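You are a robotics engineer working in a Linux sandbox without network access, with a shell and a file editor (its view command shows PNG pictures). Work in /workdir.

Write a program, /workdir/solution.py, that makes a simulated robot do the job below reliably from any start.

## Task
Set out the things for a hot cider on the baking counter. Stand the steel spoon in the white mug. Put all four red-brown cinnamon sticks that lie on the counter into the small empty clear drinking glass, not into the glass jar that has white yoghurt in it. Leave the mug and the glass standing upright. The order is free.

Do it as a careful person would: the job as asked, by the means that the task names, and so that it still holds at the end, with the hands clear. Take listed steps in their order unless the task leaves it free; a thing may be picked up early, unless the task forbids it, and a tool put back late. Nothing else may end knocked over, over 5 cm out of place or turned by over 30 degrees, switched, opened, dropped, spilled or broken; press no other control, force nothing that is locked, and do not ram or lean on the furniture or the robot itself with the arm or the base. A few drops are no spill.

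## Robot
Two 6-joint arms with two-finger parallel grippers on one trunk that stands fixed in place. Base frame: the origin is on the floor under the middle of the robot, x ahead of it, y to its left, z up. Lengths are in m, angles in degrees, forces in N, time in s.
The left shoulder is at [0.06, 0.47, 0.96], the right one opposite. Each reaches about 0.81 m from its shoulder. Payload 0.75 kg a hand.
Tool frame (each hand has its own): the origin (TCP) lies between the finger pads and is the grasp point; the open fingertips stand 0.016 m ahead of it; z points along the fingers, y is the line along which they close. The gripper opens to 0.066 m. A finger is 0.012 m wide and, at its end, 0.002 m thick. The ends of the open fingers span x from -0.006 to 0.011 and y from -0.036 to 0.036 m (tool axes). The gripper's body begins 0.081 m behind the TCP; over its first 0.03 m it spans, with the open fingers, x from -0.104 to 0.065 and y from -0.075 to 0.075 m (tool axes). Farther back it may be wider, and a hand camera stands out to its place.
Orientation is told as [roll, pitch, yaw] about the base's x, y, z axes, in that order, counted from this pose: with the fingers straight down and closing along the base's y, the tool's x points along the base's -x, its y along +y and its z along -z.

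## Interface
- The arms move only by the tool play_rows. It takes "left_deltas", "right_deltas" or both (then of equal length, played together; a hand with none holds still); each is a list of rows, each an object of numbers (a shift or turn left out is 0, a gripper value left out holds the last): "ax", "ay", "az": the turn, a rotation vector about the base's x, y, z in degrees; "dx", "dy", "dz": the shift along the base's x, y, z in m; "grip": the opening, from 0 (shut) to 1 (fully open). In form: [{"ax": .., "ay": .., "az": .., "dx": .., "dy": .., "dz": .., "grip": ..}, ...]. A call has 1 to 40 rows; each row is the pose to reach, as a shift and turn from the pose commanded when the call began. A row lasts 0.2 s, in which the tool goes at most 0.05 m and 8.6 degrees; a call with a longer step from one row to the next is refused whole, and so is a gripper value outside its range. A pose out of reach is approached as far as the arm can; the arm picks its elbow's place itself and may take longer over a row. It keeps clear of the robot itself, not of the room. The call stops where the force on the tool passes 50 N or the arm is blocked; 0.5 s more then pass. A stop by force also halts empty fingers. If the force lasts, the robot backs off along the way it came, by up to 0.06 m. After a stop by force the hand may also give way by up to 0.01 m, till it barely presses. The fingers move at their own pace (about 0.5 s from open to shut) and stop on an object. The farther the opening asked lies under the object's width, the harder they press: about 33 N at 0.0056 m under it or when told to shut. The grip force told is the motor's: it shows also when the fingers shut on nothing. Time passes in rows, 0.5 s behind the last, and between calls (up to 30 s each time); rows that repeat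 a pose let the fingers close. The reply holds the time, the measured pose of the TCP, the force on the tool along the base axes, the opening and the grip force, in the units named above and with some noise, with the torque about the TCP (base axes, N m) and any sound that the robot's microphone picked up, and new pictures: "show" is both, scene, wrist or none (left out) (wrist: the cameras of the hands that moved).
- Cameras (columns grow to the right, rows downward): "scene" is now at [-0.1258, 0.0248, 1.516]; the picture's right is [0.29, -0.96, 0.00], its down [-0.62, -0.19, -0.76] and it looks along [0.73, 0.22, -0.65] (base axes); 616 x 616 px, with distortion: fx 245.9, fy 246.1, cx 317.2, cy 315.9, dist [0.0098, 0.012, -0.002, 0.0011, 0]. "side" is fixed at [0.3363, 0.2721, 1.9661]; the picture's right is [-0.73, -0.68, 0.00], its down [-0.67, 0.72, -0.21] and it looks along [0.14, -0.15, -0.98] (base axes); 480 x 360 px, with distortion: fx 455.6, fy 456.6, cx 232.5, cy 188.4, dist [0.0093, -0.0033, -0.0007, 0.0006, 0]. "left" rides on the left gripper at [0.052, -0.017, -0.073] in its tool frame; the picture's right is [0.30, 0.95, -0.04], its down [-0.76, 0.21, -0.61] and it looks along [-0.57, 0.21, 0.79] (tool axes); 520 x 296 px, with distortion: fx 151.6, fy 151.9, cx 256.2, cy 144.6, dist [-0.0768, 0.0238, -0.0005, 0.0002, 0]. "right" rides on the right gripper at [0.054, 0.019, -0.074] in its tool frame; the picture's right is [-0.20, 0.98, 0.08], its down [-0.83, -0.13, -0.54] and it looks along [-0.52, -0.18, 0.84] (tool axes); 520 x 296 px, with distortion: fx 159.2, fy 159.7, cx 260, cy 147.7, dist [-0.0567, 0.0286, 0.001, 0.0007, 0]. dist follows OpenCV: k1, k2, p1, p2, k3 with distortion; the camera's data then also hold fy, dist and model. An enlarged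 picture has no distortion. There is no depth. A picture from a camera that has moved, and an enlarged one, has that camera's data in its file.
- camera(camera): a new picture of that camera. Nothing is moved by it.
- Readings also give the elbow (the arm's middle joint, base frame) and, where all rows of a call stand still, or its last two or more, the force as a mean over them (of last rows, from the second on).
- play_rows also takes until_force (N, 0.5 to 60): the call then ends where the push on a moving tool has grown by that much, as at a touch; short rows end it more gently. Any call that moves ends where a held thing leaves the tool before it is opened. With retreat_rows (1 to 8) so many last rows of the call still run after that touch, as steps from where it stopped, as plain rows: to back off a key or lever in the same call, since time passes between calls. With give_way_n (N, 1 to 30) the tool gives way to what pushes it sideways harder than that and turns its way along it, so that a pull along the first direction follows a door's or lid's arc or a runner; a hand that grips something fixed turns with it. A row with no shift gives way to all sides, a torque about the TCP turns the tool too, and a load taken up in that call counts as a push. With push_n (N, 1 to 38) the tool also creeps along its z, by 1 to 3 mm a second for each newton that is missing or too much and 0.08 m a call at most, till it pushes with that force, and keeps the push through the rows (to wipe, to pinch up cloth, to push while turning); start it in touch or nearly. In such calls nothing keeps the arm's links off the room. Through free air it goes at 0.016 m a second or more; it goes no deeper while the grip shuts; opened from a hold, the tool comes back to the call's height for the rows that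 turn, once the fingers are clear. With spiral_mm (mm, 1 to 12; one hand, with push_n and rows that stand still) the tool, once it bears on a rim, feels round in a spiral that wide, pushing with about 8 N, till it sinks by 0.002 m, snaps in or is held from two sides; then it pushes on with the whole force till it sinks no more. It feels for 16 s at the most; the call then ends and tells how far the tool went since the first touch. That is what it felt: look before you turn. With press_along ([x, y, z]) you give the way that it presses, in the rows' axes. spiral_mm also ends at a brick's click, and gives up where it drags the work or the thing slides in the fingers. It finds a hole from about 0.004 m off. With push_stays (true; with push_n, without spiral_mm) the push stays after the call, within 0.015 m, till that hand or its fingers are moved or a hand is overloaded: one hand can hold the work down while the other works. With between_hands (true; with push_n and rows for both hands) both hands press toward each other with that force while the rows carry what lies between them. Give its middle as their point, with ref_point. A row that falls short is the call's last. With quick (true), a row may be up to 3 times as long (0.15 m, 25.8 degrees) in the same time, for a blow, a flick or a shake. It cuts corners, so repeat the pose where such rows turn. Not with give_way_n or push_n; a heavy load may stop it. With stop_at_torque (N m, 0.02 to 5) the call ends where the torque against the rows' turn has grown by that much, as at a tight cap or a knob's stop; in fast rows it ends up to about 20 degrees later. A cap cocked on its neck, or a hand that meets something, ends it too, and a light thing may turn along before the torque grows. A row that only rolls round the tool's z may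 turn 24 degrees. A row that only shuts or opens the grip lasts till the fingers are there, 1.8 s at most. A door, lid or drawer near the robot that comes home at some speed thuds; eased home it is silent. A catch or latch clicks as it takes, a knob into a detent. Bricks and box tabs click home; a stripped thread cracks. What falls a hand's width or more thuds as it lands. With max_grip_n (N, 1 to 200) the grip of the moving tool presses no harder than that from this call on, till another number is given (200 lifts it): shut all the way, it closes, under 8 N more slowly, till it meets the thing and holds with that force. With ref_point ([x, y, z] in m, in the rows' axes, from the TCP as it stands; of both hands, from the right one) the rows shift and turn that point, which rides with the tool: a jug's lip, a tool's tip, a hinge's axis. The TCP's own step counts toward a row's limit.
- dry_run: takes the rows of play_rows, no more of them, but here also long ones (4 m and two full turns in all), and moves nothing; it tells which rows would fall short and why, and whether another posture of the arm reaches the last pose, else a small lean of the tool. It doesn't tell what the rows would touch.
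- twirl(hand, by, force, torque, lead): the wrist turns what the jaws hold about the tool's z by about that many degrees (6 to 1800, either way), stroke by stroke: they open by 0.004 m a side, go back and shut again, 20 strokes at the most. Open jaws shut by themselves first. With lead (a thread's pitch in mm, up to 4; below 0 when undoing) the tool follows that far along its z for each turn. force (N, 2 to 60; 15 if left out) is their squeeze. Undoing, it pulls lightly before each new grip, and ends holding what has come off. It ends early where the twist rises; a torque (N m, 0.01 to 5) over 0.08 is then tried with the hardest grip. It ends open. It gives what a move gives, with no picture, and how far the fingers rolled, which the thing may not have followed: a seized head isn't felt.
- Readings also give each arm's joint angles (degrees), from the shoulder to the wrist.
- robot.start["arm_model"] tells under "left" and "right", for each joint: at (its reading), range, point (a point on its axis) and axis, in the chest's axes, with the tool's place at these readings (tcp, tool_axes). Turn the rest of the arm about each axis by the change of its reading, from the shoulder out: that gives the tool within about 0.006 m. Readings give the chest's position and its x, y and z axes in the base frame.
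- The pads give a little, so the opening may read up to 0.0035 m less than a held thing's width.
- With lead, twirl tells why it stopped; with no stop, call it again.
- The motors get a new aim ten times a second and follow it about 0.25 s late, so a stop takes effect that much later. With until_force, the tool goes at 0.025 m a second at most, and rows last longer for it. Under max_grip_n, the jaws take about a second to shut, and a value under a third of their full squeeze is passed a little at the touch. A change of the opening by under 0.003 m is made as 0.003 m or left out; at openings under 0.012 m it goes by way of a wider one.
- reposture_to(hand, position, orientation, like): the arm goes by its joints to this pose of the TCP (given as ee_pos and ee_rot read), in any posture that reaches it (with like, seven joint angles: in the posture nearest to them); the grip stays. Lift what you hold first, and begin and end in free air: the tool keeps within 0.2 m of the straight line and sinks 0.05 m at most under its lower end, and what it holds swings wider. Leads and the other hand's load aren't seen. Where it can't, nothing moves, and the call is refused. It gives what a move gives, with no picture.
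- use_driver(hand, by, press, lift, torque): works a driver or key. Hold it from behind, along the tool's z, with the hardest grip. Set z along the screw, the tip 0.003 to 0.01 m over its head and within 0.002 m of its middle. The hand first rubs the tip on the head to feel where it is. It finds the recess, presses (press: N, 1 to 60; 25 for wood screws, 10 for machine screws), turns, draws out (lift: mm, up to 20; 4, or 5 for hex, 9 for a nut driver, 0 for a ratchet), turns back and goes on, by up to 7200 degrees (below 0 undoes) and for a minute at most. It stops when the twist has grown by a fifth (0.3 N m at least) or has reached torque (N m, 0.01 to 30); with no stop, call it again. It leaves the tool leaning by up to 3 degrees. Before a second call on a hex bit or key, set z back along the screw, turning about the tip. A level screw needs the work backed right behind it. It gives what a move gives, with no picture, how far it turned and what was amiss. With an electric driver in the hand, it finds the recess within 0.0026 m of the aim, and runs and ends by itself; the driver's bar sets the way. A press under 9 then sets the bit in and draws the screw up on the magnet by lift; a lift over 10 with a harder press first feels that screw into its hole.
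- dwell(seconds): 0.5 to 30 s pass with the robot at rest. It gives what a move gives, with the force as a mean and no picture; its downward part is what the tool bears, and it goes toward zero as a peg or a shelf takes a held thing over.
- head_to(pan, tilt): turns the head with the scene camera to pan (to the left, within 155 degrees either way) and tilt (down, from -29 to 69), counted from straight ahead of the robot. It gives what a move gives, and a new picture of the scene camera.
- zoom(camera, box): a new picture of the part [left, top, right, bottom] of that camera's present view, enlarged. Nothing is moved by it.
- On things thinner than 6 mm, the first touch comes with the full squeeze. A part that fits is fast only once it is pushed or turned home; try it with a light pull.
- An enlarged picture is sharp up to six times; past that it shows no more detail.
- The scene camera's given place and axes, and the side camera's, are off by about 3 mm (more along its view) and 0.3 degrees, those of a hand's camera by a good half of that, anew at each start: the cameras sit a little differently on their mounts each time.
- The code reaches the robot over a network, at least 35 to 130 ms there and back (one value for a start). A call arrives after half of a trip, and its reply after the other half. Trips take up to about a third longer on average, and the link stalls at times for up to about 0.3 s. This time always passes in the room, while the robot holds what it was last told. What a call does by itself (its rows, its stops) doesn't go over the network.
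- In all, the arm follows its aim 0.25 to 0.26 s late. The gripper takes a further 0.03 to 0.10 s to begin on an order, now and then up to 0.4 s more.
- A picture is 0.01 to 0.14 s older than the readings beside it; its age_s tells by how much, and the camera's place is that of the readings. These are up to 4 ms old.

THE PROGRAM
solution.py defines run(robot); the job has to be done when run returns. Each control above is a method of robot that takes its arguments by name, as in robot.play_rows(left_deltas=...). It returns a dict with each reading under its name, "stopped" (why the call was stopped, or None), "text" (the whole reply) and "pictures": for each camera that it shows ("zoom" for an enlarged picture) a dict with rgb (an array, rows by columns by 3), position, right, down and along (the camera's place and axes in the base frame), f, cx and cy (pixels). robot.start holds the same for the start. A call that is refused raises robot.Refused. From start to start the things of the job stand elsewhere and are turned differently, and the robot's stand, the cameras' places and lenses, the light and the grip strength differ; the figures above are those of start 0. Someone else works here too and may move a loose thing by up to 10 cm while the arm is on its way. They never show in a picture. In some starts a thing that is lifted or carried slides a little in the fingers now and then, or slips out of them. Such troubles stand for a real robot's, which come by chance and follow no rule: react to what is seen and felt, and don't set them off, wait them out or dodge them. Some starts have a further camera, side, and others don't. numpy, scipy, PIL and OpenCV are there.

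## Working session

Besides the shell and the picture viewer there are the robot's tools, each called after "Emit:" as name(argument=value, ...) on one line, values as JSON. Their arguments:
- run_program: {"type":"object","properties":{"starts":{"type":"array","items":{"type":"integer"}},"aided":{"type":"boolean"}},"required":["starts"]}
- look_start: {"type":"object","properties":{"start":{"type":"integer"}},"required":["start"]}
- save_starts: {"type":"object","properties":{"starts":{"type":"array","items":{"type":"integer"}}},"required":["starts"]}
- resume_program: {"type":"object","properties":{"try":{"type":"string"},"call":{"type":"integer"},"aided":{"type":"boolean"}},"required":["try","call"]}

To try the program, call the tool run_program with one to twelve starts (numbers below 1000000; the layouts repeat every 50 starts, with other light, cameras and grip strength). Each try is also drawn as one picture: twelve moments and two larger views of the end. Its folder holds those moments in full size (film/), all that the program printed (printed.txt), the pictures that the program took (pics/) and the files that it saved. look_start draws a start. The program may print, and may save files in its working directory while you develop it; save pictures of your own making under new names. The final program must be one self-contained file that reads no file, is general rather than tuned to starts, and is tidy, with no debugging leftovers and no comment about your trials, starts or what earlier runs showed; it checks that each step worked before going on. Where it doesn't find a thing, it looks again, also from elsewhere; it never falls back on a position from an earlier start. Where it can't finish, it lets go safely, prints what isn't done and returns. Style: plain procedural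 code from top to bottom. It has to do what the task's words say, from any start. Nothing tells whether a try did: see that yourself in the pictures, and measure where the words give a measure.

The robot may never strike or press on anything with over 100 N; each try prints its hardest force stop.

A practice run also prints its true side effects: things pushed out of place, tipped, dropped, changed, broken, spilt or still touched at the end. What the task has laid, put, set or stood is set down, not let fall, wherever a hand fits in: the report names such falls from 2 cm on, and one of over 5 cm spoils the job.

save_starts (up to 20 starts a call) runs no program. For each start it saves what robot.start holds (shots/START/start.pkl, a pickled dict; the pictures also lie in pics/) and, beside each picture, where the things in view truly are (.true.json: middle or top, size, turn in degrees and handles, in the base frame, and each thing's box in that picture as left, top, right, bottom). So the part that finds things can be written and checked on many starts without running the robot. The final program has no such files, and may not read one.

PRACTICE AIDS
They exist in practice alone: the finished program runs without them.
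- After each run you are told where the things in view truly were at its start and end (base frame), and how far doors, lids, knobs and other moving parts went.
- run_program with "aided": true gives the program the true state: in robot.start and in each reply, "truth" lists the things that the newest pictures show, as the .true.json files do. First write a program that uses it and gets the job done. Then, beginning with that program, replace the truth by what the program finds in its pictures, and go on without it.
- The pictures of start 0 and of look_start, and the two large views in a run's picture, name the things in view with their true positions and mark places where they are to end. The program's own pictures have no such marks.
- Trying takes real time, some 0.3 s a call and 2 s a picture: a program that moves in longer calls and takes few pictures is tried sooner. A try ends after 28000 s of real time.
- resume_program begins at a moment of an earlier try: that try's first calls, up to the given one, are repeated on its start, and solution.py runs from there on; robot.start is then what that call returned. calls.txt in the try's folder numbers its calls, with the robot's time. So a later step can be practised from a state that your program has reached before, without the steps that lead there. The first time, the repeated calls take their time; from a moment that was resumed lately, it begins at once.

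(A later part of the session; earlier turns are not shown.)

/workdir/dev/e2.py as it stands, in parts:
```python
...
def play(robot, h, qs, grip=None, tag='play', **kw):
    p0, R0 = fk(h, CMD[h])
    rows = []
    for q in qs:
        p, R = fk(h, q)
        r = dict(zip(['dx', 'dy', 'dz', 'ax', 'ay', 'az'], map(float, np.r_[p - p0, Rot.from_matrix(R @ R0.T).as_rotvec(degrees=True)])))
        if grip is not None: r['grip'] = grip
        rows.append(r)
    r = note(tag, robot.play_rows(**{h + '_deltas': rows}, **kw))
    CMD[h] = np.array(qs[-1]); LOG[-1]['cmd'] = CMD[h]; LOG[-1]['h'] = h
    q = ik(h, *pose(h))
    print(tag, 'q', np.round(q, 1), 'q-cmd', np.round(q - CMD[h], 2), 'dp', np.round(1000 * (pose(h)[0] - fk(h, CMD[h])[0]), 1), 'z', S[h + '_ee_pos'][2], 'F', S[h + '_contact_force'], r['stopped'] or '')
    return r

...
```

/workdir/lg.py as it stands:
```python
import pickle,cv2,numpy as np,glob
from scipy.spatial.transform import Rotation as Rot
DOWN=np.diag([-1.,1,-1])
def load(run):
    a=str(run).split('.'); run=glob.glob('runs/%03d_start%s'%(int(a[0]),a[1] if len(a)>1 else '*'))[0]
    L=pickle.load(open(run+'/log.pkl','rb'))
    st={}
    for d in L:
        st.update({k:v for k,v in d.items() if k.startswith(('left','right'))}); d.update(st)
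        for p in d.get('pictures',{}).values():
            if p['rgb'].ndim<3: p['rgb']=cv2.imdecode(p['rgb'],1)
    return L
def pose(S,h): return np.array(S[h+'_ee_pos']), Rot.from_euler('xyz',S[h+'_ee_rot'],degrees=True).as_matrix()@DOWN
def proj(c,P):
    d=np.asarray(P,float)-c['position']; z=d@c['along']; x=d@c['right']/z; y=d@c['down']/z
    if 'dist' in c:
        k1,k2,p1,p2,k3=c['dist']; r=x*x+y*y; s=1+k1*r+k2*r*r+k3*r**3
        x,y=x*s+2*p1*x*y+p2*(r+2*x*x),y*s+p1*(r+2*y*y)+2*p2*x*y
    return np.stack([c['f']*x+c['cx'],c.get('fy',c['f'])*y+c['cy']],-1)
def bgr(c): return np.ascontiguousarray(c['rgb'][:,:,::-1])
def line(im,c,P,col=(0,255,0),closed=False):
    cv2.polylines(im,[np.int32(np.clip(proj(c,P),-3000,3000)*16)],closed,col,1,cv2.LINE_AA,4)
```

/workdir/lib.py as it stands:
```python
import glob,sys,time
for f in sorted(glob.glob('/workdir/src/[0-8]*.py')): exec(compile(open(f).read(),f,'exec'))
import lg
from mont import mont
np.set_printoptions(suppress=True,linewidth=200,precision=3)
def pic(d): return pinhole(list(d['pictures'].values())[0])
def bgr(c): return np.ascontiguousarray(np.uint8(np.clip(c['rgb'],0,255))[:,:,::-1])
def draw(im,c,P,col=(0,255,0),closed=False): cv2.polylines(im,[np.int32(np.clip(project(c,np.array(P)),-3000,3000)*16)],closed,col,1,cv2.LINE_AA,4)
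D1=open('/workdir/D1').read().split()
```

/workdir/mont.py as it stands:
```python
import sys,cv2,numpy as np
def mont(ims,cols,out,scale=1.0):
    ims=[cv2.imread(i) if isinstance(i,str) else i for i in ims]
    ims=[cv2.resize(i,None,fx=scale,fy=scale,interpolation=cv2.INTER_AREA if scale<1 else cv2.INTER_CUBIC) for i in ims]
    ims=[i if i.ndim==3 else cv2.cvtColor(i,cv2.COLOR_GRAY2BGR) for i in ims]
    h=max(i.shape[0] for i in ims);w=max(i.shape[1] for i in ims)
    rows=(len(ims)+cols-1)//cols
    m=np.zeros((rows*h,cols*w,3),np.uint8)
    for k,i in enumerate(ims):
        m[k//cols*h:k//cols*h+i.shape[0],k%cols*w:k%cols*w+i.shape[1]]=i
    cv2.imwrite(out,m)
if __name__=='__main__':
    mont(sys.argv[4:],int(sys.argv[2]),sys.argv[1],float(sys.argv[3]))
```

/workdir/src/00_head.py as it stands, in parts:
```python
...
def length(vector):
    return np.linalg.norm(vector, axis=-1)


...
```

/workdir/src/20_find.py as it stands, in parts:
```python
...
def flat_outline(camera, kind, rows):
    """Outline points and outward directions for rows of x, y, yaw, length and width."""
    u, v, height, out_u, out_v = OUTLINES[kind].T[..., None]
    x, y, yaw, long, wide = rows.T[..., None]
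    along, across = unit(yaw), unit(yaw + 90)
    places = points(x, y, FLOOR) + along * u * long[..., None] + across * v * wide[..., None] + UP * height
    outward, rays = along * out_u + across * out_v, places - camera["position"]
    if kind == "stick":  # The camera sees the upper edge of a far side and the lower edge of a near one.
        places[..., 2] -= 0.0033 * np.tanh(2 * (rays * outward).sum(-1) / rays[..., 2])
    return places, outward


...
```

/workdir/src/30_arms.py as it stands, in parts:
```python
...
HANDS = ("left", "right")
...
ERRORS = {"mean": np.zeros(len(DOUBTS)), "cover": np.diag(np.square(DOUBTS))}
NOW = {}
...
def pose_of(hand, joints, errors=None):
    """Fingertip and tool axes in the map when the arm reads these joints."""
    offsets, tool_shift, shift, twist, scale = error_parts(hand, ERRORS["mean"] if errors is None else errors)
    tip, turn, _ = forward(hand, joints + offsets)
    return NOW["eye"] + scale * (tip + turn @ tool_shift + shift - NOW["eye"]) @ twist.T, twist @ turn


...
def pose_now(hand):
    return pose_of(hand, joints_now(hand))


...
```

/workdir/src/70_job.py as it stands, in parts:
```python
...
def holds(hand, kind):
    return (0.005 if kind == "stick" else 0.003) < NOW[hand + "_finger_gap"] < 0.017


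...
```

View /workdir/v/m1.png

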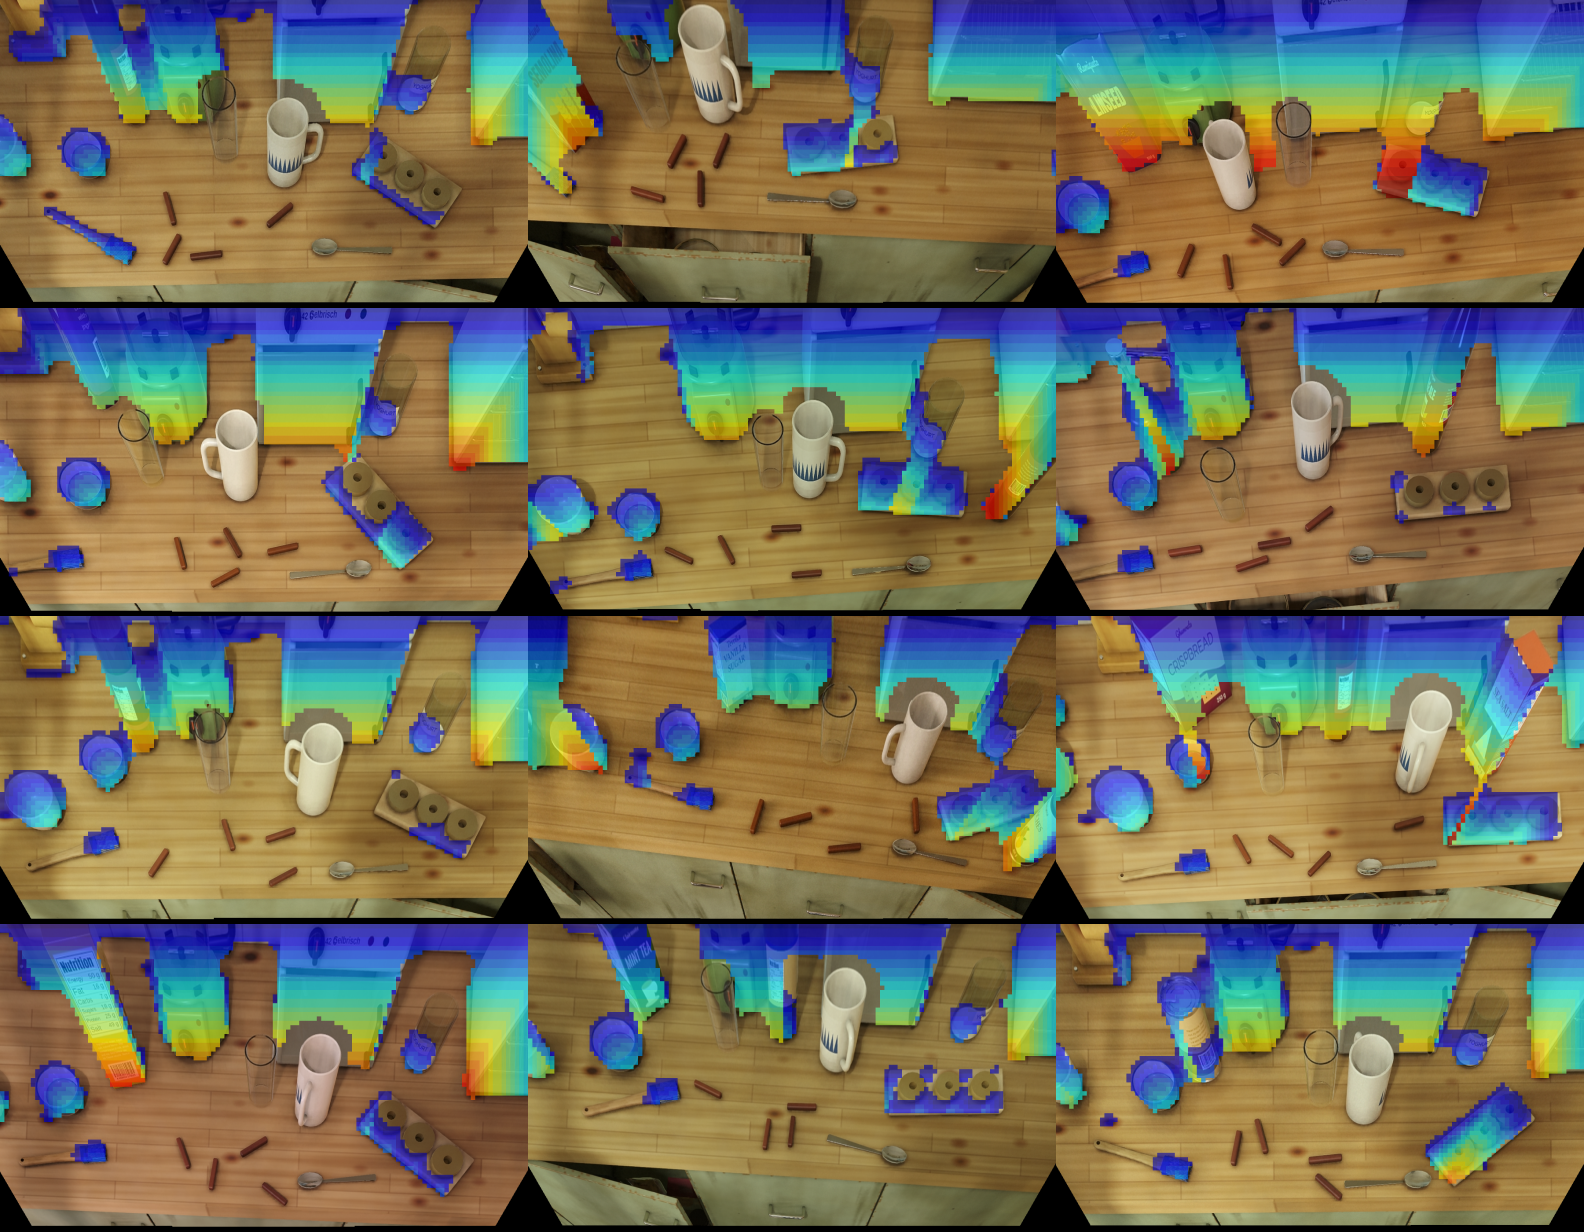

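Emit:
run_program(starts=[2,3,8,16], aided=true)

```text
start 2: the program ran to its end; ended at 134 s after 89 calls; force stops 0; side effects: cinnamon on the floor; cinnamon on the floor; cinnamon broken; cinnamon broken; cinnamon broken; cinnamon broken; picture: runs/006_start2/film.png
truly, at the start (base frame, m): spoon middle [0.332, -0.218, 0.907], turned -112.0 degrees; mug middle [0.475, -0.057, 0.953], turned 95.0 degrees; cinnamon stick middle [0.355, 0.147, 0.908], turned -116.0 degrees; glass middle [0.509, 0.11, 0.947], turned -55.0 degrees; cinnamon stick middle [0.431, 0.254, 0.908], turned -107.0 degrees; cinnamon stick middle [0.302, 0.205, 0.908], turned -54.0 degrees; cinnamon stick middle [0.395, 0.056, 0.908], turned -29.0 degrees; fruit dryer dial middle [0.573, -0.489, 1.106], turned to 0.0 degrees (shut 0.0, open 90.0); apple ring middle [0.415, -0.331, 0.92], turned 80.0 degrees; fruit dryer door middle [0.579, -0.584, 0.992], turned to 0.0 degrees (shut 0.0, open 110.0); apple ring middle [0.429, -0.254, 0.92], turned 80.0 degrees; apple board middle [0.429, -0.254, 0.91], turned -100.0 degrees; pastry brush middle [0.334, 0.428, 0.909], turned -82.0 degrees; oil dish middle [0.491, 0.376, 0.922], turned 59.0 degrees; apple ring middle [0.443, -0.178, 0.92], turned 80.0 degrees; blender dial middle [0.598, 0.207, 0.943], turned to 0.0 degrees (shut 0.0, open 70.0)
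truly, at the end (base frame, m): spoon middle [0.332, -0.218, 0.907], turned -112.0 degrees; mug middle [0.475, -0.057, 0.953], turned 95.0 degrees; cinnamon stick middle [0.263, 0.407, 0.006], turned 160.0 degrees; glass middle [0.509, 0.11, 0.947], turned -55.0 degrees; cinnamon stick middle [-0.446, 0.139, 0.006], turned 146.0 degrees; cinnamon stick middle [0.281, 0.466, 1.198], turned -1.0 degrees; cinnamon stick middle [0.524, 0.111, 0.949], turned 177.0 degrees; pastry brush middle [0.334, 0.428, 0.909], turned -82.0 degrees; fruit dryer dial middle [0.573, -0.489, 1.106], turned to 0.0 degrees (shut 0.0, open 90.0); apple ring middle [0.415, -0.331, 0.92], turned 80.0 degrees; oil dish middle [0.491, 0.376, 0.922], turned 59.0 degrees; flour bowl middle [0.5, 0.59, 0.929], turned 106.0 degrees; apple ring middle [0.429, -0.254, 0.92], turned 80.0 degrees; fruit dryer door middle [0.579, -0.584, 0.992], turned to 0.0 degrees (shut 0.0, open 110.0); apple board middle [0.429, -0.254, 0.91], turned -100.0 degrees; pale ale bottle middle [0.599, 0.37, 1.018], turned 130.0 degrees
truly, parts that move: fruit dryer dial turns from 0 (shut) to 90 (open) degrees: 0 at the start, 0 to 0 on the way, 0 at the end; fruit dryer door turns from 0 (shut) to 110 (open) degrees: 0 at the start, 0 to 0 on the way, 0 at the end; blender dial turns from 0 (shut) to 70 (open) degrees: 0 at the start, 0 to 0 on the way, 0 at the end; top pan drawer slides from 0 (shut) to 418 (open) mm: 0 at the start, 0 to 0 on the way, 0 at the end; yoghurt maker dial turns from 0 (shut) to 90 (open) degrees: 0 at the start, 0 to 0 on the way, 0 at the end; yoghurt maker door turns from 0 (shut) to 110 (open) degrees: 0 at the start, 0 to 0 on the way, 0 at the end; blender whisk turns from 0 (shut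) to 360 (open) degrees: -0 at the start, -0 to -0 on the way, -0 at the end

start 3: the program ran to its end; ended at 311 s after 187 calls; force stops 0; side effects: none; picture: runs/006_start3/film.png
truly, at the start (base frame, m): spoon middle [0.35, -0.155, 0.903], turned -86.0 degrees; mug middle [0.547, 0.065, 0.948], turned 92.0 degrees; cinnamon stick middle [0.415, 0.065, 0.904], turned 29.0 degrees; glass middle [0.569, 0.246, 0.943], turned 30.0 degrees; cinnamon stick middle [0.39, 0.183, 0.904], turned -166.0 degrees; cinnamon stick middle [0.336, 0.082, 0.904], turned -61.0 degrees; cinnamon stick middle [0.4, -0.048, 0.904], turned 102.0 degrees; fruit dryer dial middle [0.587, -0.493, 1.102], turned to 0.0 degrees (shut 0.0, open 90.0); apple ring middle [0.423, -0.318, 0.915], turned 41.0 degrees; fruit dryer door middle [0.591, -0.588, 0.988], turned to 0.0 degrees (shut 0.0, open 110.0); apple ring middle [0.484, -0.265, 0.915], turned 41.0 degrees; apple board middle [0.484, -0.265, 0.905], turned -139.0 degrees; oil dish middle [0.521, 0.386, 0.916], turned 129.0 degrees; pastry brush middle [0.364, 0.508, 0.905], turned -82.0 degrees; blender dial middle [0.627, 0.202, 0.939], turned to 0.0 degrees (shut 0.0, open 70.0); blender lid middle [0.721, 0.198, 1.188], turned -90.0 degrees
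truly, at the end (base frame, m): spoon middle [0.35, -0.155, 0.903], turned -86.0 degrees; mug middle [0.547, 0.065, 0.948], turned 92.0 degrees; cinnamon stick middle [0.515, 0.262, 0.943], turned 53.0 degrees; glass middle [0.528, 0.25, 0.943], turned 36.0 degrees; cinnamon stick middle [0.529, 0.266, 0.943], turned 155.0 degrees; cinnamon stick middle [0.527, 0.251, 0.939], turned 0.0 degrees; cinnamon stick middle [0.536, 0.245, 0.992], turned 3.0 degrees; pastry brush middle [0.364, 0.508, 0.905], turned -82.0 degrees; fruit dryer dial middle [0.587, -0.493, 1.102], turned to 0.0 degrees (shut 0.0, open 90.0); apple ring middle [0.423, -0.318, 0.915], turned 41.0 degrees; oil dish middle [0.521, 0.386, 0.916], turned 129.0 degrees; flour bowl middle [0.536, 0.556, 0.925], turned 78.0 degrees; fruit dryer door middle [0.591, -0.588, 0.988], turned to 0.0 degrees (shut 0.0, open 110.0); rice bowl middle [0.465, 0.707, 0.93], turned 149.0 degrees; apple ring middle [0.484, -0.265, 0.915], turned 41.0 degrees; apple board middle [0.484, -0.265, 0.905], turned -139.0 degrees
truly, parts that move: fruit dryer dial turns from 0 (shut) to 90 (open) degrees: 0 at the start, 0 to 0 on the way, 0 at the end; fruit dryer door turns from 0 (shut) to 110 (open) degrees: 0 at the start, 0 to 0 on the way, 0 at the end; blender dial turns from 0 (shut) to 70 (open) degrees: 0 at the start, 0 to 0 on the way, 0 at the end; top pan drawer slides from 0 (shut) to 418 (open) mm: 0 at the start, 0 to 0 on the way, 0 at the end; yoghurt maker dial turns from 0 (shut) to 90 (open) degrees: 0 at the start, 0 to 0 on the way, 0 at the end; blender whisk turns from 0 (shut) to 360 (open) degrees: -0 at the start, -0 to -0 on the way, -0 at the end; grain mill crank turns from 0 (shut) to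 360 (open) degrees: 0 at the start, 0 to 0 on the way, 0 at the end; yoghurt maker door turns from 0 (shut) to 110 (open) degrees: 0 at the start, 0 to 0 on the way, 0 at the end

start 8: the program ran to its end; ended at 408 s after 259 calls; force stops 0; side effects: juice glass was pushed out of place; picture: runs/006_start8/film.png
truly, at the start (base frame, m): spoon middle [0.385, -0.148, 0.91], turned 92.0 degrees; mug middle [0.597, 0.005, 0.957], turned -60.0 degrees; cinnamon stick middle [0.408, 0.105, 0.912], turned -80.0 degrees; glass middle [0.485, 0.199, 0.951], turned 154.0 degrees; cinnamon stick middle [0.39, 0.303, 0.912], turned 99.0 degrees; cinnamon stick middle [0.363, 0.154, 0.912], turned 109.0 degrees; cinnamon stick middle [0.463, 0.005, 0.912], turned 128.0 degrees; apple ring middle [0.528, -0.366, 0.922], turned 96.0 degrees; fruit dryer dial middle [0.656, -0.468, 1.109], turned to 0.0 degrees (shut 0.0, open 90.0); soap pump middle [0.602, 0.33, 1.053], slid to -0.0 (shut 0.0, open 0.013); apple ring middle [0.52, -0.289, 0.922], turned 96.0 degrees; apple board middle [0.52, -0.289, 0.912], turned -84.0 degrees; pastry brush middle [0.348, 0.482, 0.912], turned -78.0 degrees; oil dish middle [0.506, 0.401, 0.925], turned 69.0 degrees; apple ring middle [0.513, -0.212, 0.922], turned 96.0 degrees; fruit dryer door middle [0.669, -0.563, 0.995], turned to 0.0 degrees (shut 0.0, open 110.0)
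truly, at the end (base frame, m): 
truly, parts that move: fruit dryer dial turns from 0 (shut) to 90 (open) degrees: 0 at the start, 0 to 0 on the way, 0 at the end; soap pump slides from 0 (shut) to 13 (open) mm: -0 at the start, -0 to -0 on the way, -0 at the end; fruit dryer door turns from 0 (shut) to 110 (open) degrees: 0 at the start, 0 to 0 on the way, 0 at the end; blender dial turns from 0 (shut) to 70 (open) degrees: 0 at the start, 0 to 0 on the way, 0 at the end; top pan drawer slides from 0 (shut) to 418 (open) mm: 63.9 at the start, 63.9 to 63.9 on the way, 63.9 at the end; blender whisk turns from 0 (shut) to 360 (open) degrees: -0 at the start, -0 to -0 on the way, -0 at the end; yoghurt maker dial turns from 0 (shut) to 90 (open) degrees: 0 at the start, 0 to 0 on the way, 0 at the end; yoghurt maker door turns from 0 (shut) to 110 (open) degrees: 0 at the start, 0 to 0 on the way, 0 at the end

start 16: the program ran to its end; ended at 280 s after 191 calls; force stops 0; side effects: baking spoon was dropped, not set down; picture: runs/006_start16/film.png
truly, at the start (base frame, m): spoon middle [0.36, -0.152, 0.906], turned -88.0 degrees; mug middle [0.549, -0.092, 0.949], turned 19.0 degrees; cinnamon stick middle [0.347, -0.019, 0.907], turned -132.0 degrees; glass middle [0.559, -0.002, 0.944], turned -139.0 degrees; cinnamon stick middle [0.435, 0.189, 0.907], turned -11.0 degrees; cinnamon stick middle [0.461, 0.133, 0.907], turned -165.0 degrees; cinnamon stick middle [0.41, -0.011, 0.907], turned 96.0 degrees; pastry brush middle [0.413, 0.399, 0.907], turned -108.0 degrees; apple ring middle [0.415, -0.305, 0.917], turned 130.0 degrees; rice bowl middle [0.473, 0.688, 0.932], turned 60.0 degrees; oil dish middle [0.551, 0.357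, 0.92], turned 53.0 degrees; flour bowl middle [0.566, 0.57, 0.927], turned 38.0 degrees; yoghurt maker dial middle [0.64, -0.1, 1.075], turned to 0.0 degrees (shut 0.0, open 90.0); apple ring middle [0.461, -0.36, 0.917], turned 130.0 degrees; apple board middle [0.461, -0.36, 0.907], turned -50.0 degrees; yoghurt maker door middle [0.643, -0.156, 0.975], turned to 0.0 degrees (shut 0.0, open 110.0)
truly, at the end (base frame, m): spoon middle [0.526, -0.104, 0.997], turned -42.0 degrees; mug middle [0.55, -0.093, 0.949], turned 19.0 degrees; cinnamon stick middle [0.574, -0.006, 0.948], turned -43.0 degrees; glass middle [0.559, 0.006, 0.944], turned -139.0 degrees; cinnamon stick middle [0.551, 0.01, 0.992], turned -30.0 degrees; cinnamon stick middle [0.547, 0.013, 0.948], turned 159.0 degrees; cinnamon stick middle [0.557, 0.008, 0.948], turned 159.0 degrees; fruit dryer dial middle [0.598, -0.54, 1.105], turned to 0.0 degrees (shut 0.0, open 90.0); pastry brush middle [0.413, 0.399, 0.907], turned -108.0 degrees; apple ring middle [0.415, -0.305, 0.917], turned 130.0 degrees; apple ring middle [0.461, -0.36, 0.917], turned 130.0 degrees; apple board middle [0.461, -0.36, 0.907], turned -50.0 degrees; apple ring middle [0.507, -0.416, 0.917], turned 130.0 degrees; rice bowl middle [0.473, 0.688, 0.932], turned 60.0 degrees; oil dish middle [0.551, 0.357, 0.92], turned 53.0 degrees; fruit dryer door middle [0.602, -0.635, 0.99], turned to 0.0 degrees (shut 0.0, open 110.0)
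truly, parts that move: yoghurt maker dial turns from 0 (shut) to 90 (open) degrees: 0 at the start, 0 to 0.1 on the way, 0 at the end; yoghurt maker door turns from 0 (shut) to 110 (open) degrees: 0 at the start, 0 to 0 on the way, 0 at the end; fruit dryer dial turns from 0 (shut) to 90 (open) degrees: 0 at the start, 0 to 0 on the way, 0 at the end; blender dial turns from 0 (shut) to 70 (open) degrees: 0 at the start, 0 to 0 on the way, 0 at the end; blender whisk turns from 0 (shut) to 360 (open) degrees: -0 at the start, -0 to -0 on the way, -0 at the end; top pan drawer slides from 0 (shut) to 418 (open) mm: 0 at the start, 0 to 0 on the way, 0 at the end; fruit dryer door turns from 0 (shut) to 110 (open) degrees: 0 at the start, 0 to 0 on the way, 0 at the end
```

```bash
cd /workdir && grep -v -E 'learn|locate_hand True|survey' runs/006_start2/trace.txt | cut -c1-210; for s in 3 8 16; do echo; grep -E 'STOP|SOUND|False|None$|next_plan' runs/006_start$s/trace.txt | grep -v 'put None'| sed -e 's/centre.*score=[0-9.]*//' | cut -c1-170; done
```

```text
10 next_plan {cost=1.742 thing={kind=stick centre=(0.3581,0.152,0.9) yaw=63.3 length=0.072 score=0.8058} hand=left end=0 grasp=(45,-12,0.023)}
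12 refind_flat {kind=stick centre=(0.3603,0.1486,0.9) yaw=62.4 length=0.072 score=0.56732076}
14 refind_flat {kind=stick centre=(0.3603,0.1498,0.9) yaw=64.06 length=0.072 score=0.54428196}
16 touch_down True
18 take None
24 next_plan {cost=1.188 thing={kind=stick centre=(0.3983,0.0604,0.9) yaw=150.9 length=0.0723 score=0.8178} hand=left end=180 grasp=(45,0,0.0232)}
25 SOUND take/travel/play_rows [heard: thud, thud, thud]
26 refind_flat {kind=stick centre=(0.398,0.0618,0.9) yaw=151.4 length=0.0723 score=0.6855381}
28 refind_flat {kind=stick centre=(0.3969,0.0619,0.9) yaw=150.9 length=0.0723 score=0.68787926}
30 touch_down True
32 take {kind=stick length=0.0723 along=(-0.7071,0,0.7071) end=(-0.0428,0,0.0412)}
32 plan_put {cost=1.142 tip=(0.5263,0.1127,0.9843) bearing=-4 tilt=35}
32 plan_show [(0.36,0.2,1.076) .]
38 refind_vessel {kind=glass centre=(0.4998,0.1182,0.9) size=(0.033,0.0876) score=0.24725495}
43 refind_vessel {kind=glass centre=(0.5122,0.1158,0.9) size=(0.033,0.0876) score=0.25959373}
53 put None
60 next_plan {cost=2.761 thing={kind=stick centre=(0.4353,0.2595,0.9) yaw=72.9 length=0.0719 score=0.8206} hand=left end=0 grasp=(45,-12,0.023)}
62 refind_flat {kind=stick centre=(0.4383,0.2574,0.9) yaw=72.84 length=0.0719 score=0.6867363}
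65 refind_flat {kind=stick centre=(0.4376,0.2566,0.9) yaw=71.86 length=0.0719 score=0.67509174}
67 touch_down True
69 take None
75 next_plan {cost=3.064 thing={kind=stick centre=(0.3063,0.2101,0.9) yaw=126.3 length=0.0715 score=0.8461} hand=left end=180 grasp=(38,0,0.0228)}
76 SOUND take/travel/play_rows [heard: thud, thud, thud]
77 refind_flat {kind=stick centre=(0.3045,0.2117,0.9) yaw=126.5 length=0.0715 score=0.85885113}
79 refind_flat {kind=stick centre=(0.3038,0.212,0.9) yaw=126.2 length=0.0715 score=0.8430602}
81 touch_down True
83 take None
89 next_plan {cost=37.57 thing={kind=stick centre=(0.6798,0.3847,0.9) yaw=31.32 length=0.0616 score=0.5557} hand=left end=0 grasp=(45,0,0.0178)}

10 next_plan {cost=1.966 thing={kind=stick } hand=left end=0 grasp=(45,-12,0.0215)}
48 next_plan {cost=2.539 thing={kind=stick } hand=left end=180 grasp=(45,-12,0.0223)}
81 next_plan {cost=1.45 thing={kind=stick } hand=left end=0 grasp=(45,0,0.0218)}
117 next_plan {cost=2.761 thing={kind=stick } hand=left end=180 grasp=(38,12,0.0223)}
155 next_plan {cost=19.39 thing={kind=stick } hand=left end=0 grasp=(30,-12,0.0176)}
157 take None
163 next_plan {cost=15.94 thing={kind=stick } hand=left end=0 grasp=(30,-15,0) lay=[(0.45,0.32,0.9028) .]}
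165 take None
171 next_plan {cost=18.99 thing={kind=stick } hand=left end=0 grasp=(30,-15,0) lay=[(0.45,0.32,0.9028) .]}
173 take None
179 next_plan {cost=19.74 thing={kind=stick } hand=left end=0 grasp=(30,-12,0.0178)}
181 take None

10 next_plan {cost=1.108 thing={kind=stick } hand=left end=180 grasp=(45,0,0.0245)}
46 next_plan {cost=2.594 thing={kind=stick } hand=left end=180 grasp=(38,0,0.0246)}
81 next_plan {cost=1.135 thing={kind=stick } hand=left end=0 grasp=(0,0,0) lay=[(0.39,0.32,0.9) .]}
96 lay None
102 next_plan {cost=1.092 thing={kind=stick } hand=left end=0 grasp=(45,0,0.0242)}
139 next_plan {cost=2.608 thing={kind=stick } hand=left end=0 grasp=(15,-15,0) lay=[(0.42,0.08,0.9014) .]}
154 lay None
160 next_plan {cost=1.074 thing={kind=stick } hand=left end=0 grasp=(45,0,0.0242)}
196 next_plan {cost=4.811 thing={kind=stick } hand=left end=0 grasp=(45,24,0.0242)}
236 next_plan {cost=2.527 thing={kind=stick } hand=left end=0 grasp=(0,0,0) lay=[(0.42,0.08,0.9) .]}
252 lay None

10 next_plan {cost=1.52 thing={kind=stick } hand=left end=0 grasp=(45,0,0.0239)}
45 next_plan {cost=1.425 thing={kind=stick } hand=left end=180 grasp=(45,0,0.0247)}
79 next_plan {cost=1.528 thing={kind=stick } hand=left end=180 grasp=(45,0,0.0241)}
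112 next_plan {cost=1.699 thing={kind=stick } hand=left end=180 grasp=(45,0,0.0242)}
153 next_plan {cost=0.4032 thing={kind=spoon } hand=right end=0 grasp=(15,10,0.0274)}
159 learn False (-6.672)
```

View /workdir/runs/006_start16/film.png

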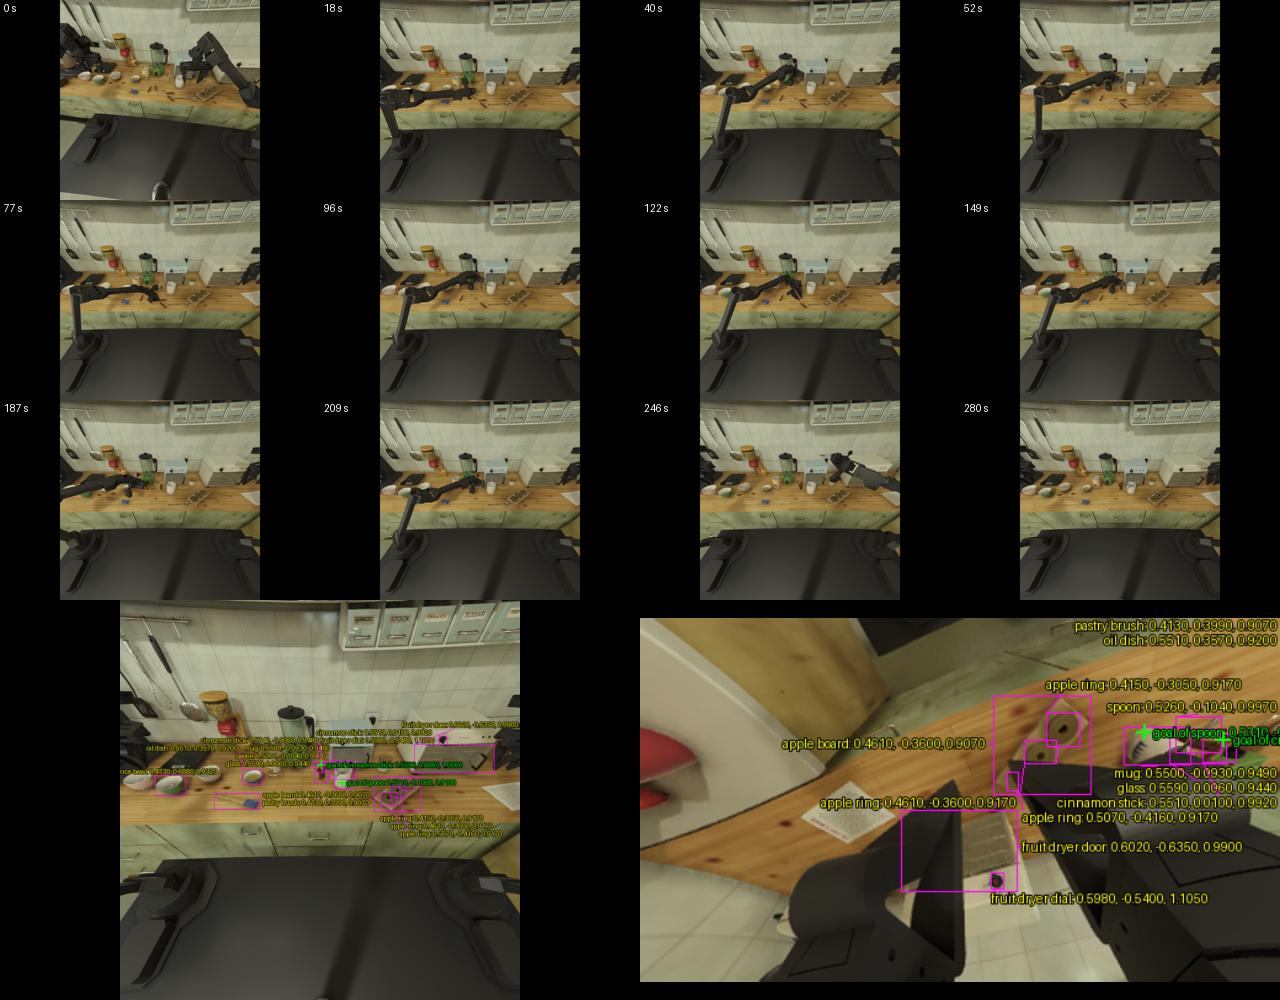

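```bash
cd /workdir && cat > rd.py <<'E'
from lib import *; import re
# rd.py run from to
L=lg.load(sys.argv[1]); NOW['eye']=pic(L[1])['position']; h='left'
for i in range(int(sys.argv[2]),min(int(sys.argv[3])+1,len(L))):
    d=L[i]; NOW.update(d); ERRORS['mean']=L[min(i+1,len(L)-1)]['errors']; a=d['args']
    for x in HANDS:
        if x+'_deltas' in a or a.get('camera')==x: h=x
    tip,turn=pose_now(h); s='%d %s'%(i,d['tag'].replace('/play_rows',''))
    if h+'_deltas' in a:
        w=pose_of(h,L[min(i+1,len(L)-1)]['held'][h][0])[0]
        s+=' n%d tip %s lag %s gap %.1f gf %.0f F %s'%(len(a[h+'_deltas']),np.int32(np.round(tip*1000)),np.round((tip-w)*1000,0),d[h+'_finger_gap']*1000,d[h+'_grasp_force'],np.int32(d[h+'_contact_force']))
    elif d.get('truth'):
        s+=' '+' '.join('%s%s t%s'%(t['name'][0],np.int32(np.array(t['centre'])*1000),t.get('tilt')) for t in d['truth'] if t['name'] in('cinnamon stick','spoon','glass') and length(t['centre']-tip)<0.13)
    print(re.sub(' +',' ',s))
E
python3 rd.py 6.2 15 19;python3 rd.py 6.2 29 53; python3 rd.py 6.16 156 185
```

```text
15 take/settle n2 tip [350 128 918] lag [0. 0. 0.] gap 31.9 gf 0 F [ 1 -4 5]
16 take/touch_down n2 tip [350 129 905] lag [-0. 0. 8.] gap 32.5 gf 1 F [ 2 -16 17]
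17 take/set_fingers n3 tip [348 131 905] lag [-2. 2. 8.] gap 5.5 gf 33 F [-2 -8 18]
18 take/straight n6 tip [350 131 964] lag [0. 0. 0.] gap 4.3 gf 32 F [ 0 1 -8]
19 travel n24 tip [ 261 470 1210] lag [0. 0. 0.] gap 4.1 gf 33 F [ 1 -1 -9]
29 take/settle n2 tip [377 72 919] lag [0. 0. 0.] gap 28.1 gf 0 F [ 0 -3 6]
30 take/touch_down n2 tip [377 73 905] lag [ 1. -0. 7.] gap 28.4 gf 0 F [-5 0 14]
31 take/set_fingers n3 tip [381 74 905] lag [4. 1. 7.] gap 6.4 gf 33 F [ 0 -1 11]
32 take/straight n6 tip [379 74 966] lag [0. 0. 0.] gap 5.8 gf 33 F [ 0 0 -9]
33 put/travel n40 tip [ 358 199 1075] lag [-21. 125. 109.] gap 5.5 gf 33 F [ 0 -1 -9]
34 put/travel n2 tip [ 359 199 1075] lag [0. 0. 0.] gap 5.5 gf 33 F [-1 0 -9]
35 put/cameraleft c[ 353 197 1051] t80
36 put/zoomscene c[ 353 197 1051] t80
37 put/travel n24 tip [ 525 116 1080] lag [0. 0. 0.] gap 5.5 gf 32 F [ 18 -19 8]
38 put/cameraleft c[ 517 115 1055] t81
39 put/settle n1 tip [ 524 113 1061] lag [0. 0. 0.] gap 5.5 gf 33 F [ 3 -3 8]
40 put/settle n1 tip [ 525 112 1068] lag [0. 0. 0.] gap 5.5 gf 33 F [-18 21 -12]
41 put/settle n1 tip [ 525 111 1064] lag [0. 0. 0.] gap 5.5 gf 33 F [ 19 -21 9]
42 put/settle n1 tip [ 524 112 1067] lag [0. 0. 0.] gap 5.5 gf 33 F [ 20 -22 10]
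43 put/cameraleft g[509 110 947] t0 c[ 516 110 1044] t81
44 put/settle n1 tip [ 524 114 1067] lag [0. 0. 0.] gap 5.5 gf 33 F [-12 12 -6]
45 put/zoomscene g[509 110 947] t0 c[ 517 111 1043] t80
46 put/settle n3 tip [ 524 113 1030] lag [0. 0. 0.] gap 5.5 gf 33 F [ 19 -20 7]
47 put/cameraleft g[509 110 947] t0 c[ 517 110 1008] t81
48 put/straight n9 tip [527 113 983] lag [ 1. 0. -1.] gap 6.4 gf 6 F [ 2 -3 7]
49 put/cameraleft g[509 110 947] t0 c[520 110 961] t80
50 put/set_fingers n3 tip [528 114 982] lag [ 2. 1. -2.] gap 12.5 gf 0 F [ 1 -4 6]
51 put/cameraleft g[509 110 947] t0 c[524 111 949] t77
52 put/straight n7 tip [ 500 116 1046] lag [0. 0. 0.] gap 12.5 gf 0 F [ 0 1 -8]
53 put/cameraleft g[509 110 947] t0 c[524 111 949] t77
156 take/settle n2 tip [ 359 -127 941] lag [0. 0. 0.] gap 30.9 gf 0 F [0 2 6]
157 take/cameraright s[ 360 -152 906] t0
158 take/settle n2 tip [ 361 -126 916] lag [0. 0. 0.] gap 30.9 gf 0 F [0 1 5]
159 take/touch_down n2 tip [ 361 -126 908] lag [ 0. 0. 12.] gap 32.1 gf 2 F [ 2 6 23]
160 take/set_fingers n3 tip [ 361 -125 908] lag [-0. 1. 12.] gap 10.8 gf 25 F [-5 -2 17]
161 take/straight n6 tip [ 363 -125 961] lag [0. 0. 0.] gap 10.8 gf 25 F [ 1 1 -9]
162 put/travel n40 tip [ 439 -190 1299] lag [ 76. -65. 337.] gap 10.8 gf 25 F [ 8 12 6]
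163 put/travel n8 tip [ 420 -200 1148] lag [0. 0. 0.] gap 10.8 gf 24 F [ 1 -1 4]
164 put/cameraright s[ 444 -192 1132] t145
165 put/zoomscene s[ 444 -192 1132] t145
166 put/travel n24 tip [ 534 -98 1148] lag [0. 0. 0.] gap 10.8 gf 25 F [0 0 5]
167 put/cameraright s[ 566 -98 1138] t151
168 put/settle n1 tip [ 533 -94 1141] lag [0. 0. 0.] gap 10.8 gf 24 F [-3 4 8]
169 put/settle n1 tip [ 533 -96 1137] lag [0. 0. 0.] gap 10.5 gf 25 F [-2 4 8]
170 put/settle n1 tip [ 534 -98 1136] lag [0. 0. 0.] gap 2.7 gf 25 F [-16 -12 -3]
171 put/settle n1 tip [ 534 -98 1137] lag [0. 0. 0.] gap 2.7 gf 25 F [-17 -11 -4]
172 put/cameraright s[ 564 -107 1134] t148
173 put/settle n1 tip [ 535 -98 1137] lag [0. 0. 0.] gap 2.7 gf 25 F [-14 -6 0]
174 put/zoomscene s[ 564 -107 1134] t148
175 put/settle n3 tip [ 530 -92 1121] lag [0. 0. 0.] gap 2.7 gf 25 F [-14 5 12]
176 put/settle n2 tip [ 531 -94 1097] lag [0. 0. 0.] gap 2.7 gf 24 F [-13 3 8]
177 put/settle n2 tip [ 543 -108 1099] lag [0. 0. 0.] gap 2.4 gf 25 F [-11 2 -4]
178 put/settle n1 tip [ 538 -102 1100] lag [0. 0. 0.] gap 2.4 gf 25 F [ 1 15 2]
179 put/cameraright s[ 572 -109 1124] t164
180 put/straight n12 tip [ 533 -96 1028] lag [-2. 3. -4.] gap 2.7 gf 25 F [-9 1 4]
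181 put/cameraright s[ 565 -106 1087] t167 c[574 -6 948] t91 c[551 10 992] t178
182 put/set_fingers n3 tip [ 540 -104 1027] lag [ 5. -6. -5.] gap 29.7 gf 0 F [-3 -2 3]
183 put/cameraright s[ 526 -104 997] t4 c[551 10 992] t178
184 put/straight n5 tip [ 494 -106 1060] lag [0. 0. 0.] gap 29.7 gf 0 F [11 15 -3]
185 put/cameraright s[ 526 -104 997] t4
```

```bash
cd /workdir && python3 - <<'E'
from lib import *
L=lg.load('6.16')
a=[cv2.resize(bgr(pic(L[i])),(520,520)) for i in (165,174)]+[cv2.resize(bgr(pic(L[189])),(520,520))]
b=[bgr(pic(L[i])) for i in (157,164,172)]
L=lg.load('6.2')
c=[cv2.resize(bgr(pic(L[i])),(520,520)) for i in (36,45,58)]
d=[bgr(pic(L[i])) for i in (43,47,51)]
cv2.imwrite('v/m1.png',np.vstack([np.hstack(x) for x in (a,b,c,d)]))
E
```

```text
(no output)
```

View /workdir/v/m1.png

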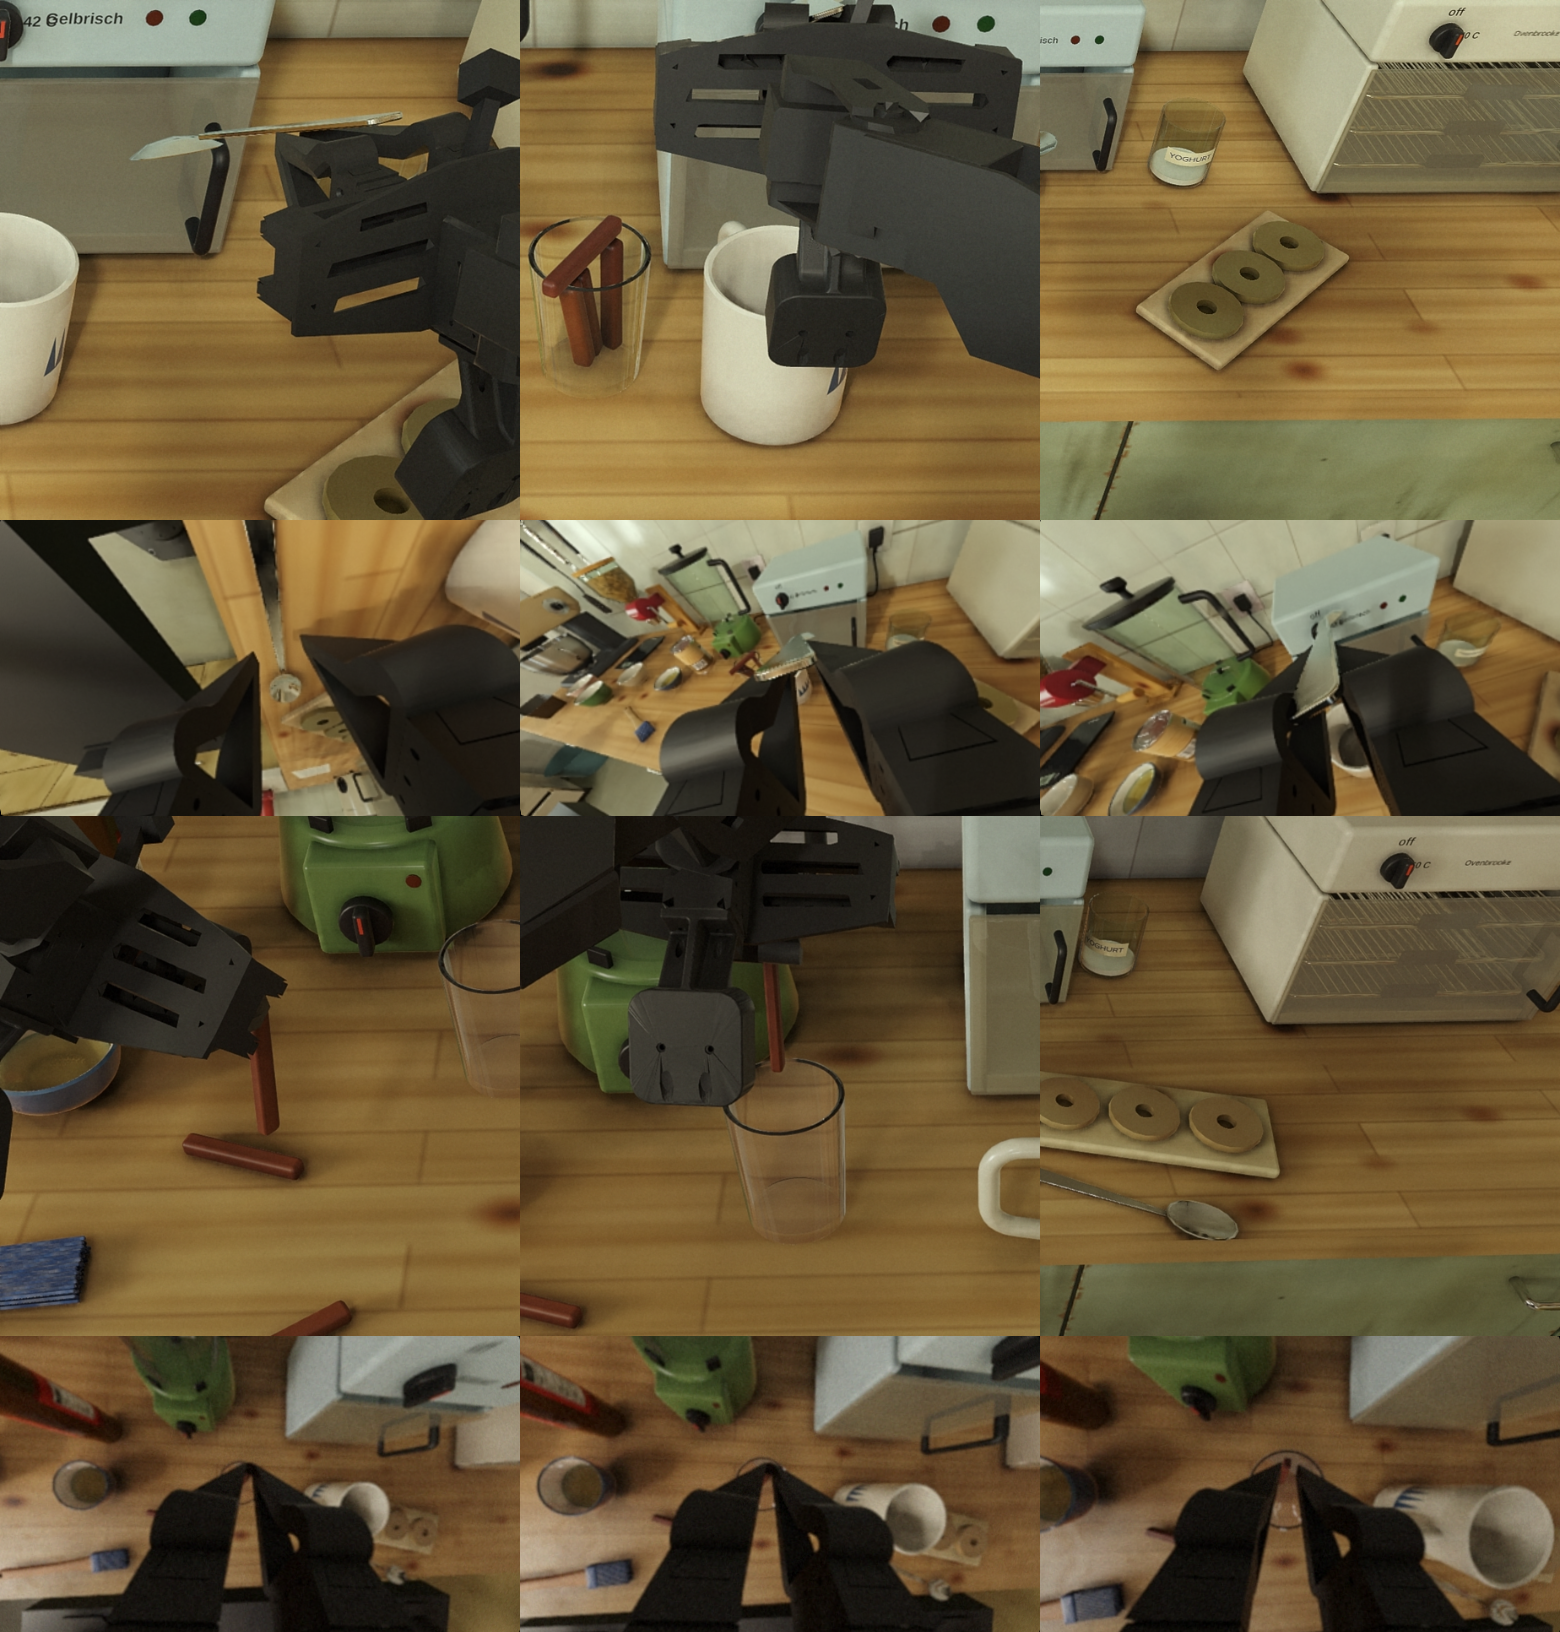

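```bash
cd /workdir && cat > ev.py <<'E'
from lib import *; import re
# ev.py runs: true moves of glass and mug, and end state
for r in sys.argv[1:]:
    L=lg.load(r); last={}; o=[]
    for i,d in enumerate(L):
        if not d['pictures']: continue
        for t in d.get('truth',[]):
            if t['name'] in('glass','mug') and abs(t['centre'][1])<0.5:
                c=np.array(t['centre']); n=t['name']
                if n in last and length(c-last[n][0])>0.002: o.append('%s %d-%d %s %s'%(n,last[n][1],i,d['tag'][:4],np.int32(np.round((c-last[n][0])*1000))))
                last[n]=c,i
    print(r,re.sub(' +',' ','; '.join(o)))
E
python3 ev.py 6.3 6.8 6.16; python3 - <<'E'
from lib import *
ims=[]
for r in('6.3','6.8','6.16'):
    L=lg.load(r); z=[i for i,d in enumerate(L) if d['tag']=='survey/look_at_vessel/zoomscene'][::2]
    z=[i for i in z if any(L[j]['tag'].startswith('put') for j in range(i-7,i))]
    for i in (z+[z[-1]]*5)[:5]: im=bgr(pic(L[i]))[110:510,140:476].copy(); cv2.putText(im,'%s:%d'%(r,i),(4,16),0,0.55,(0,255,255),1); ims.append(im)
mont(ims,5,'v/m1.png',0.8)
E
```

```text
6.3 glass 104-106 put/ [2 0 1]; glass 142-144 put/ [-20 1 2]; glass 146-148 put/ [-22 2 -2]
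6.8 glass 68-70 put/ [2 1 0]; glass 121-126 put/ [-4 1 0]; glass 126-128 put/ [-60 8 0]; glass 130-132 put/ [-3 0 0]; glass 181-183 put/ [3 0 0]; glass 183-185 put/ [10 0 0]; glass 218-223 put/ [-58 4 0]; glass 223-225 put/ [-4 0 0]
6.16 glass 96-99 put/ [-2 1 0]; glass 140-142 put/ [ 25 -16 0]; glass 144-146 put/ [-23 22 0]
```

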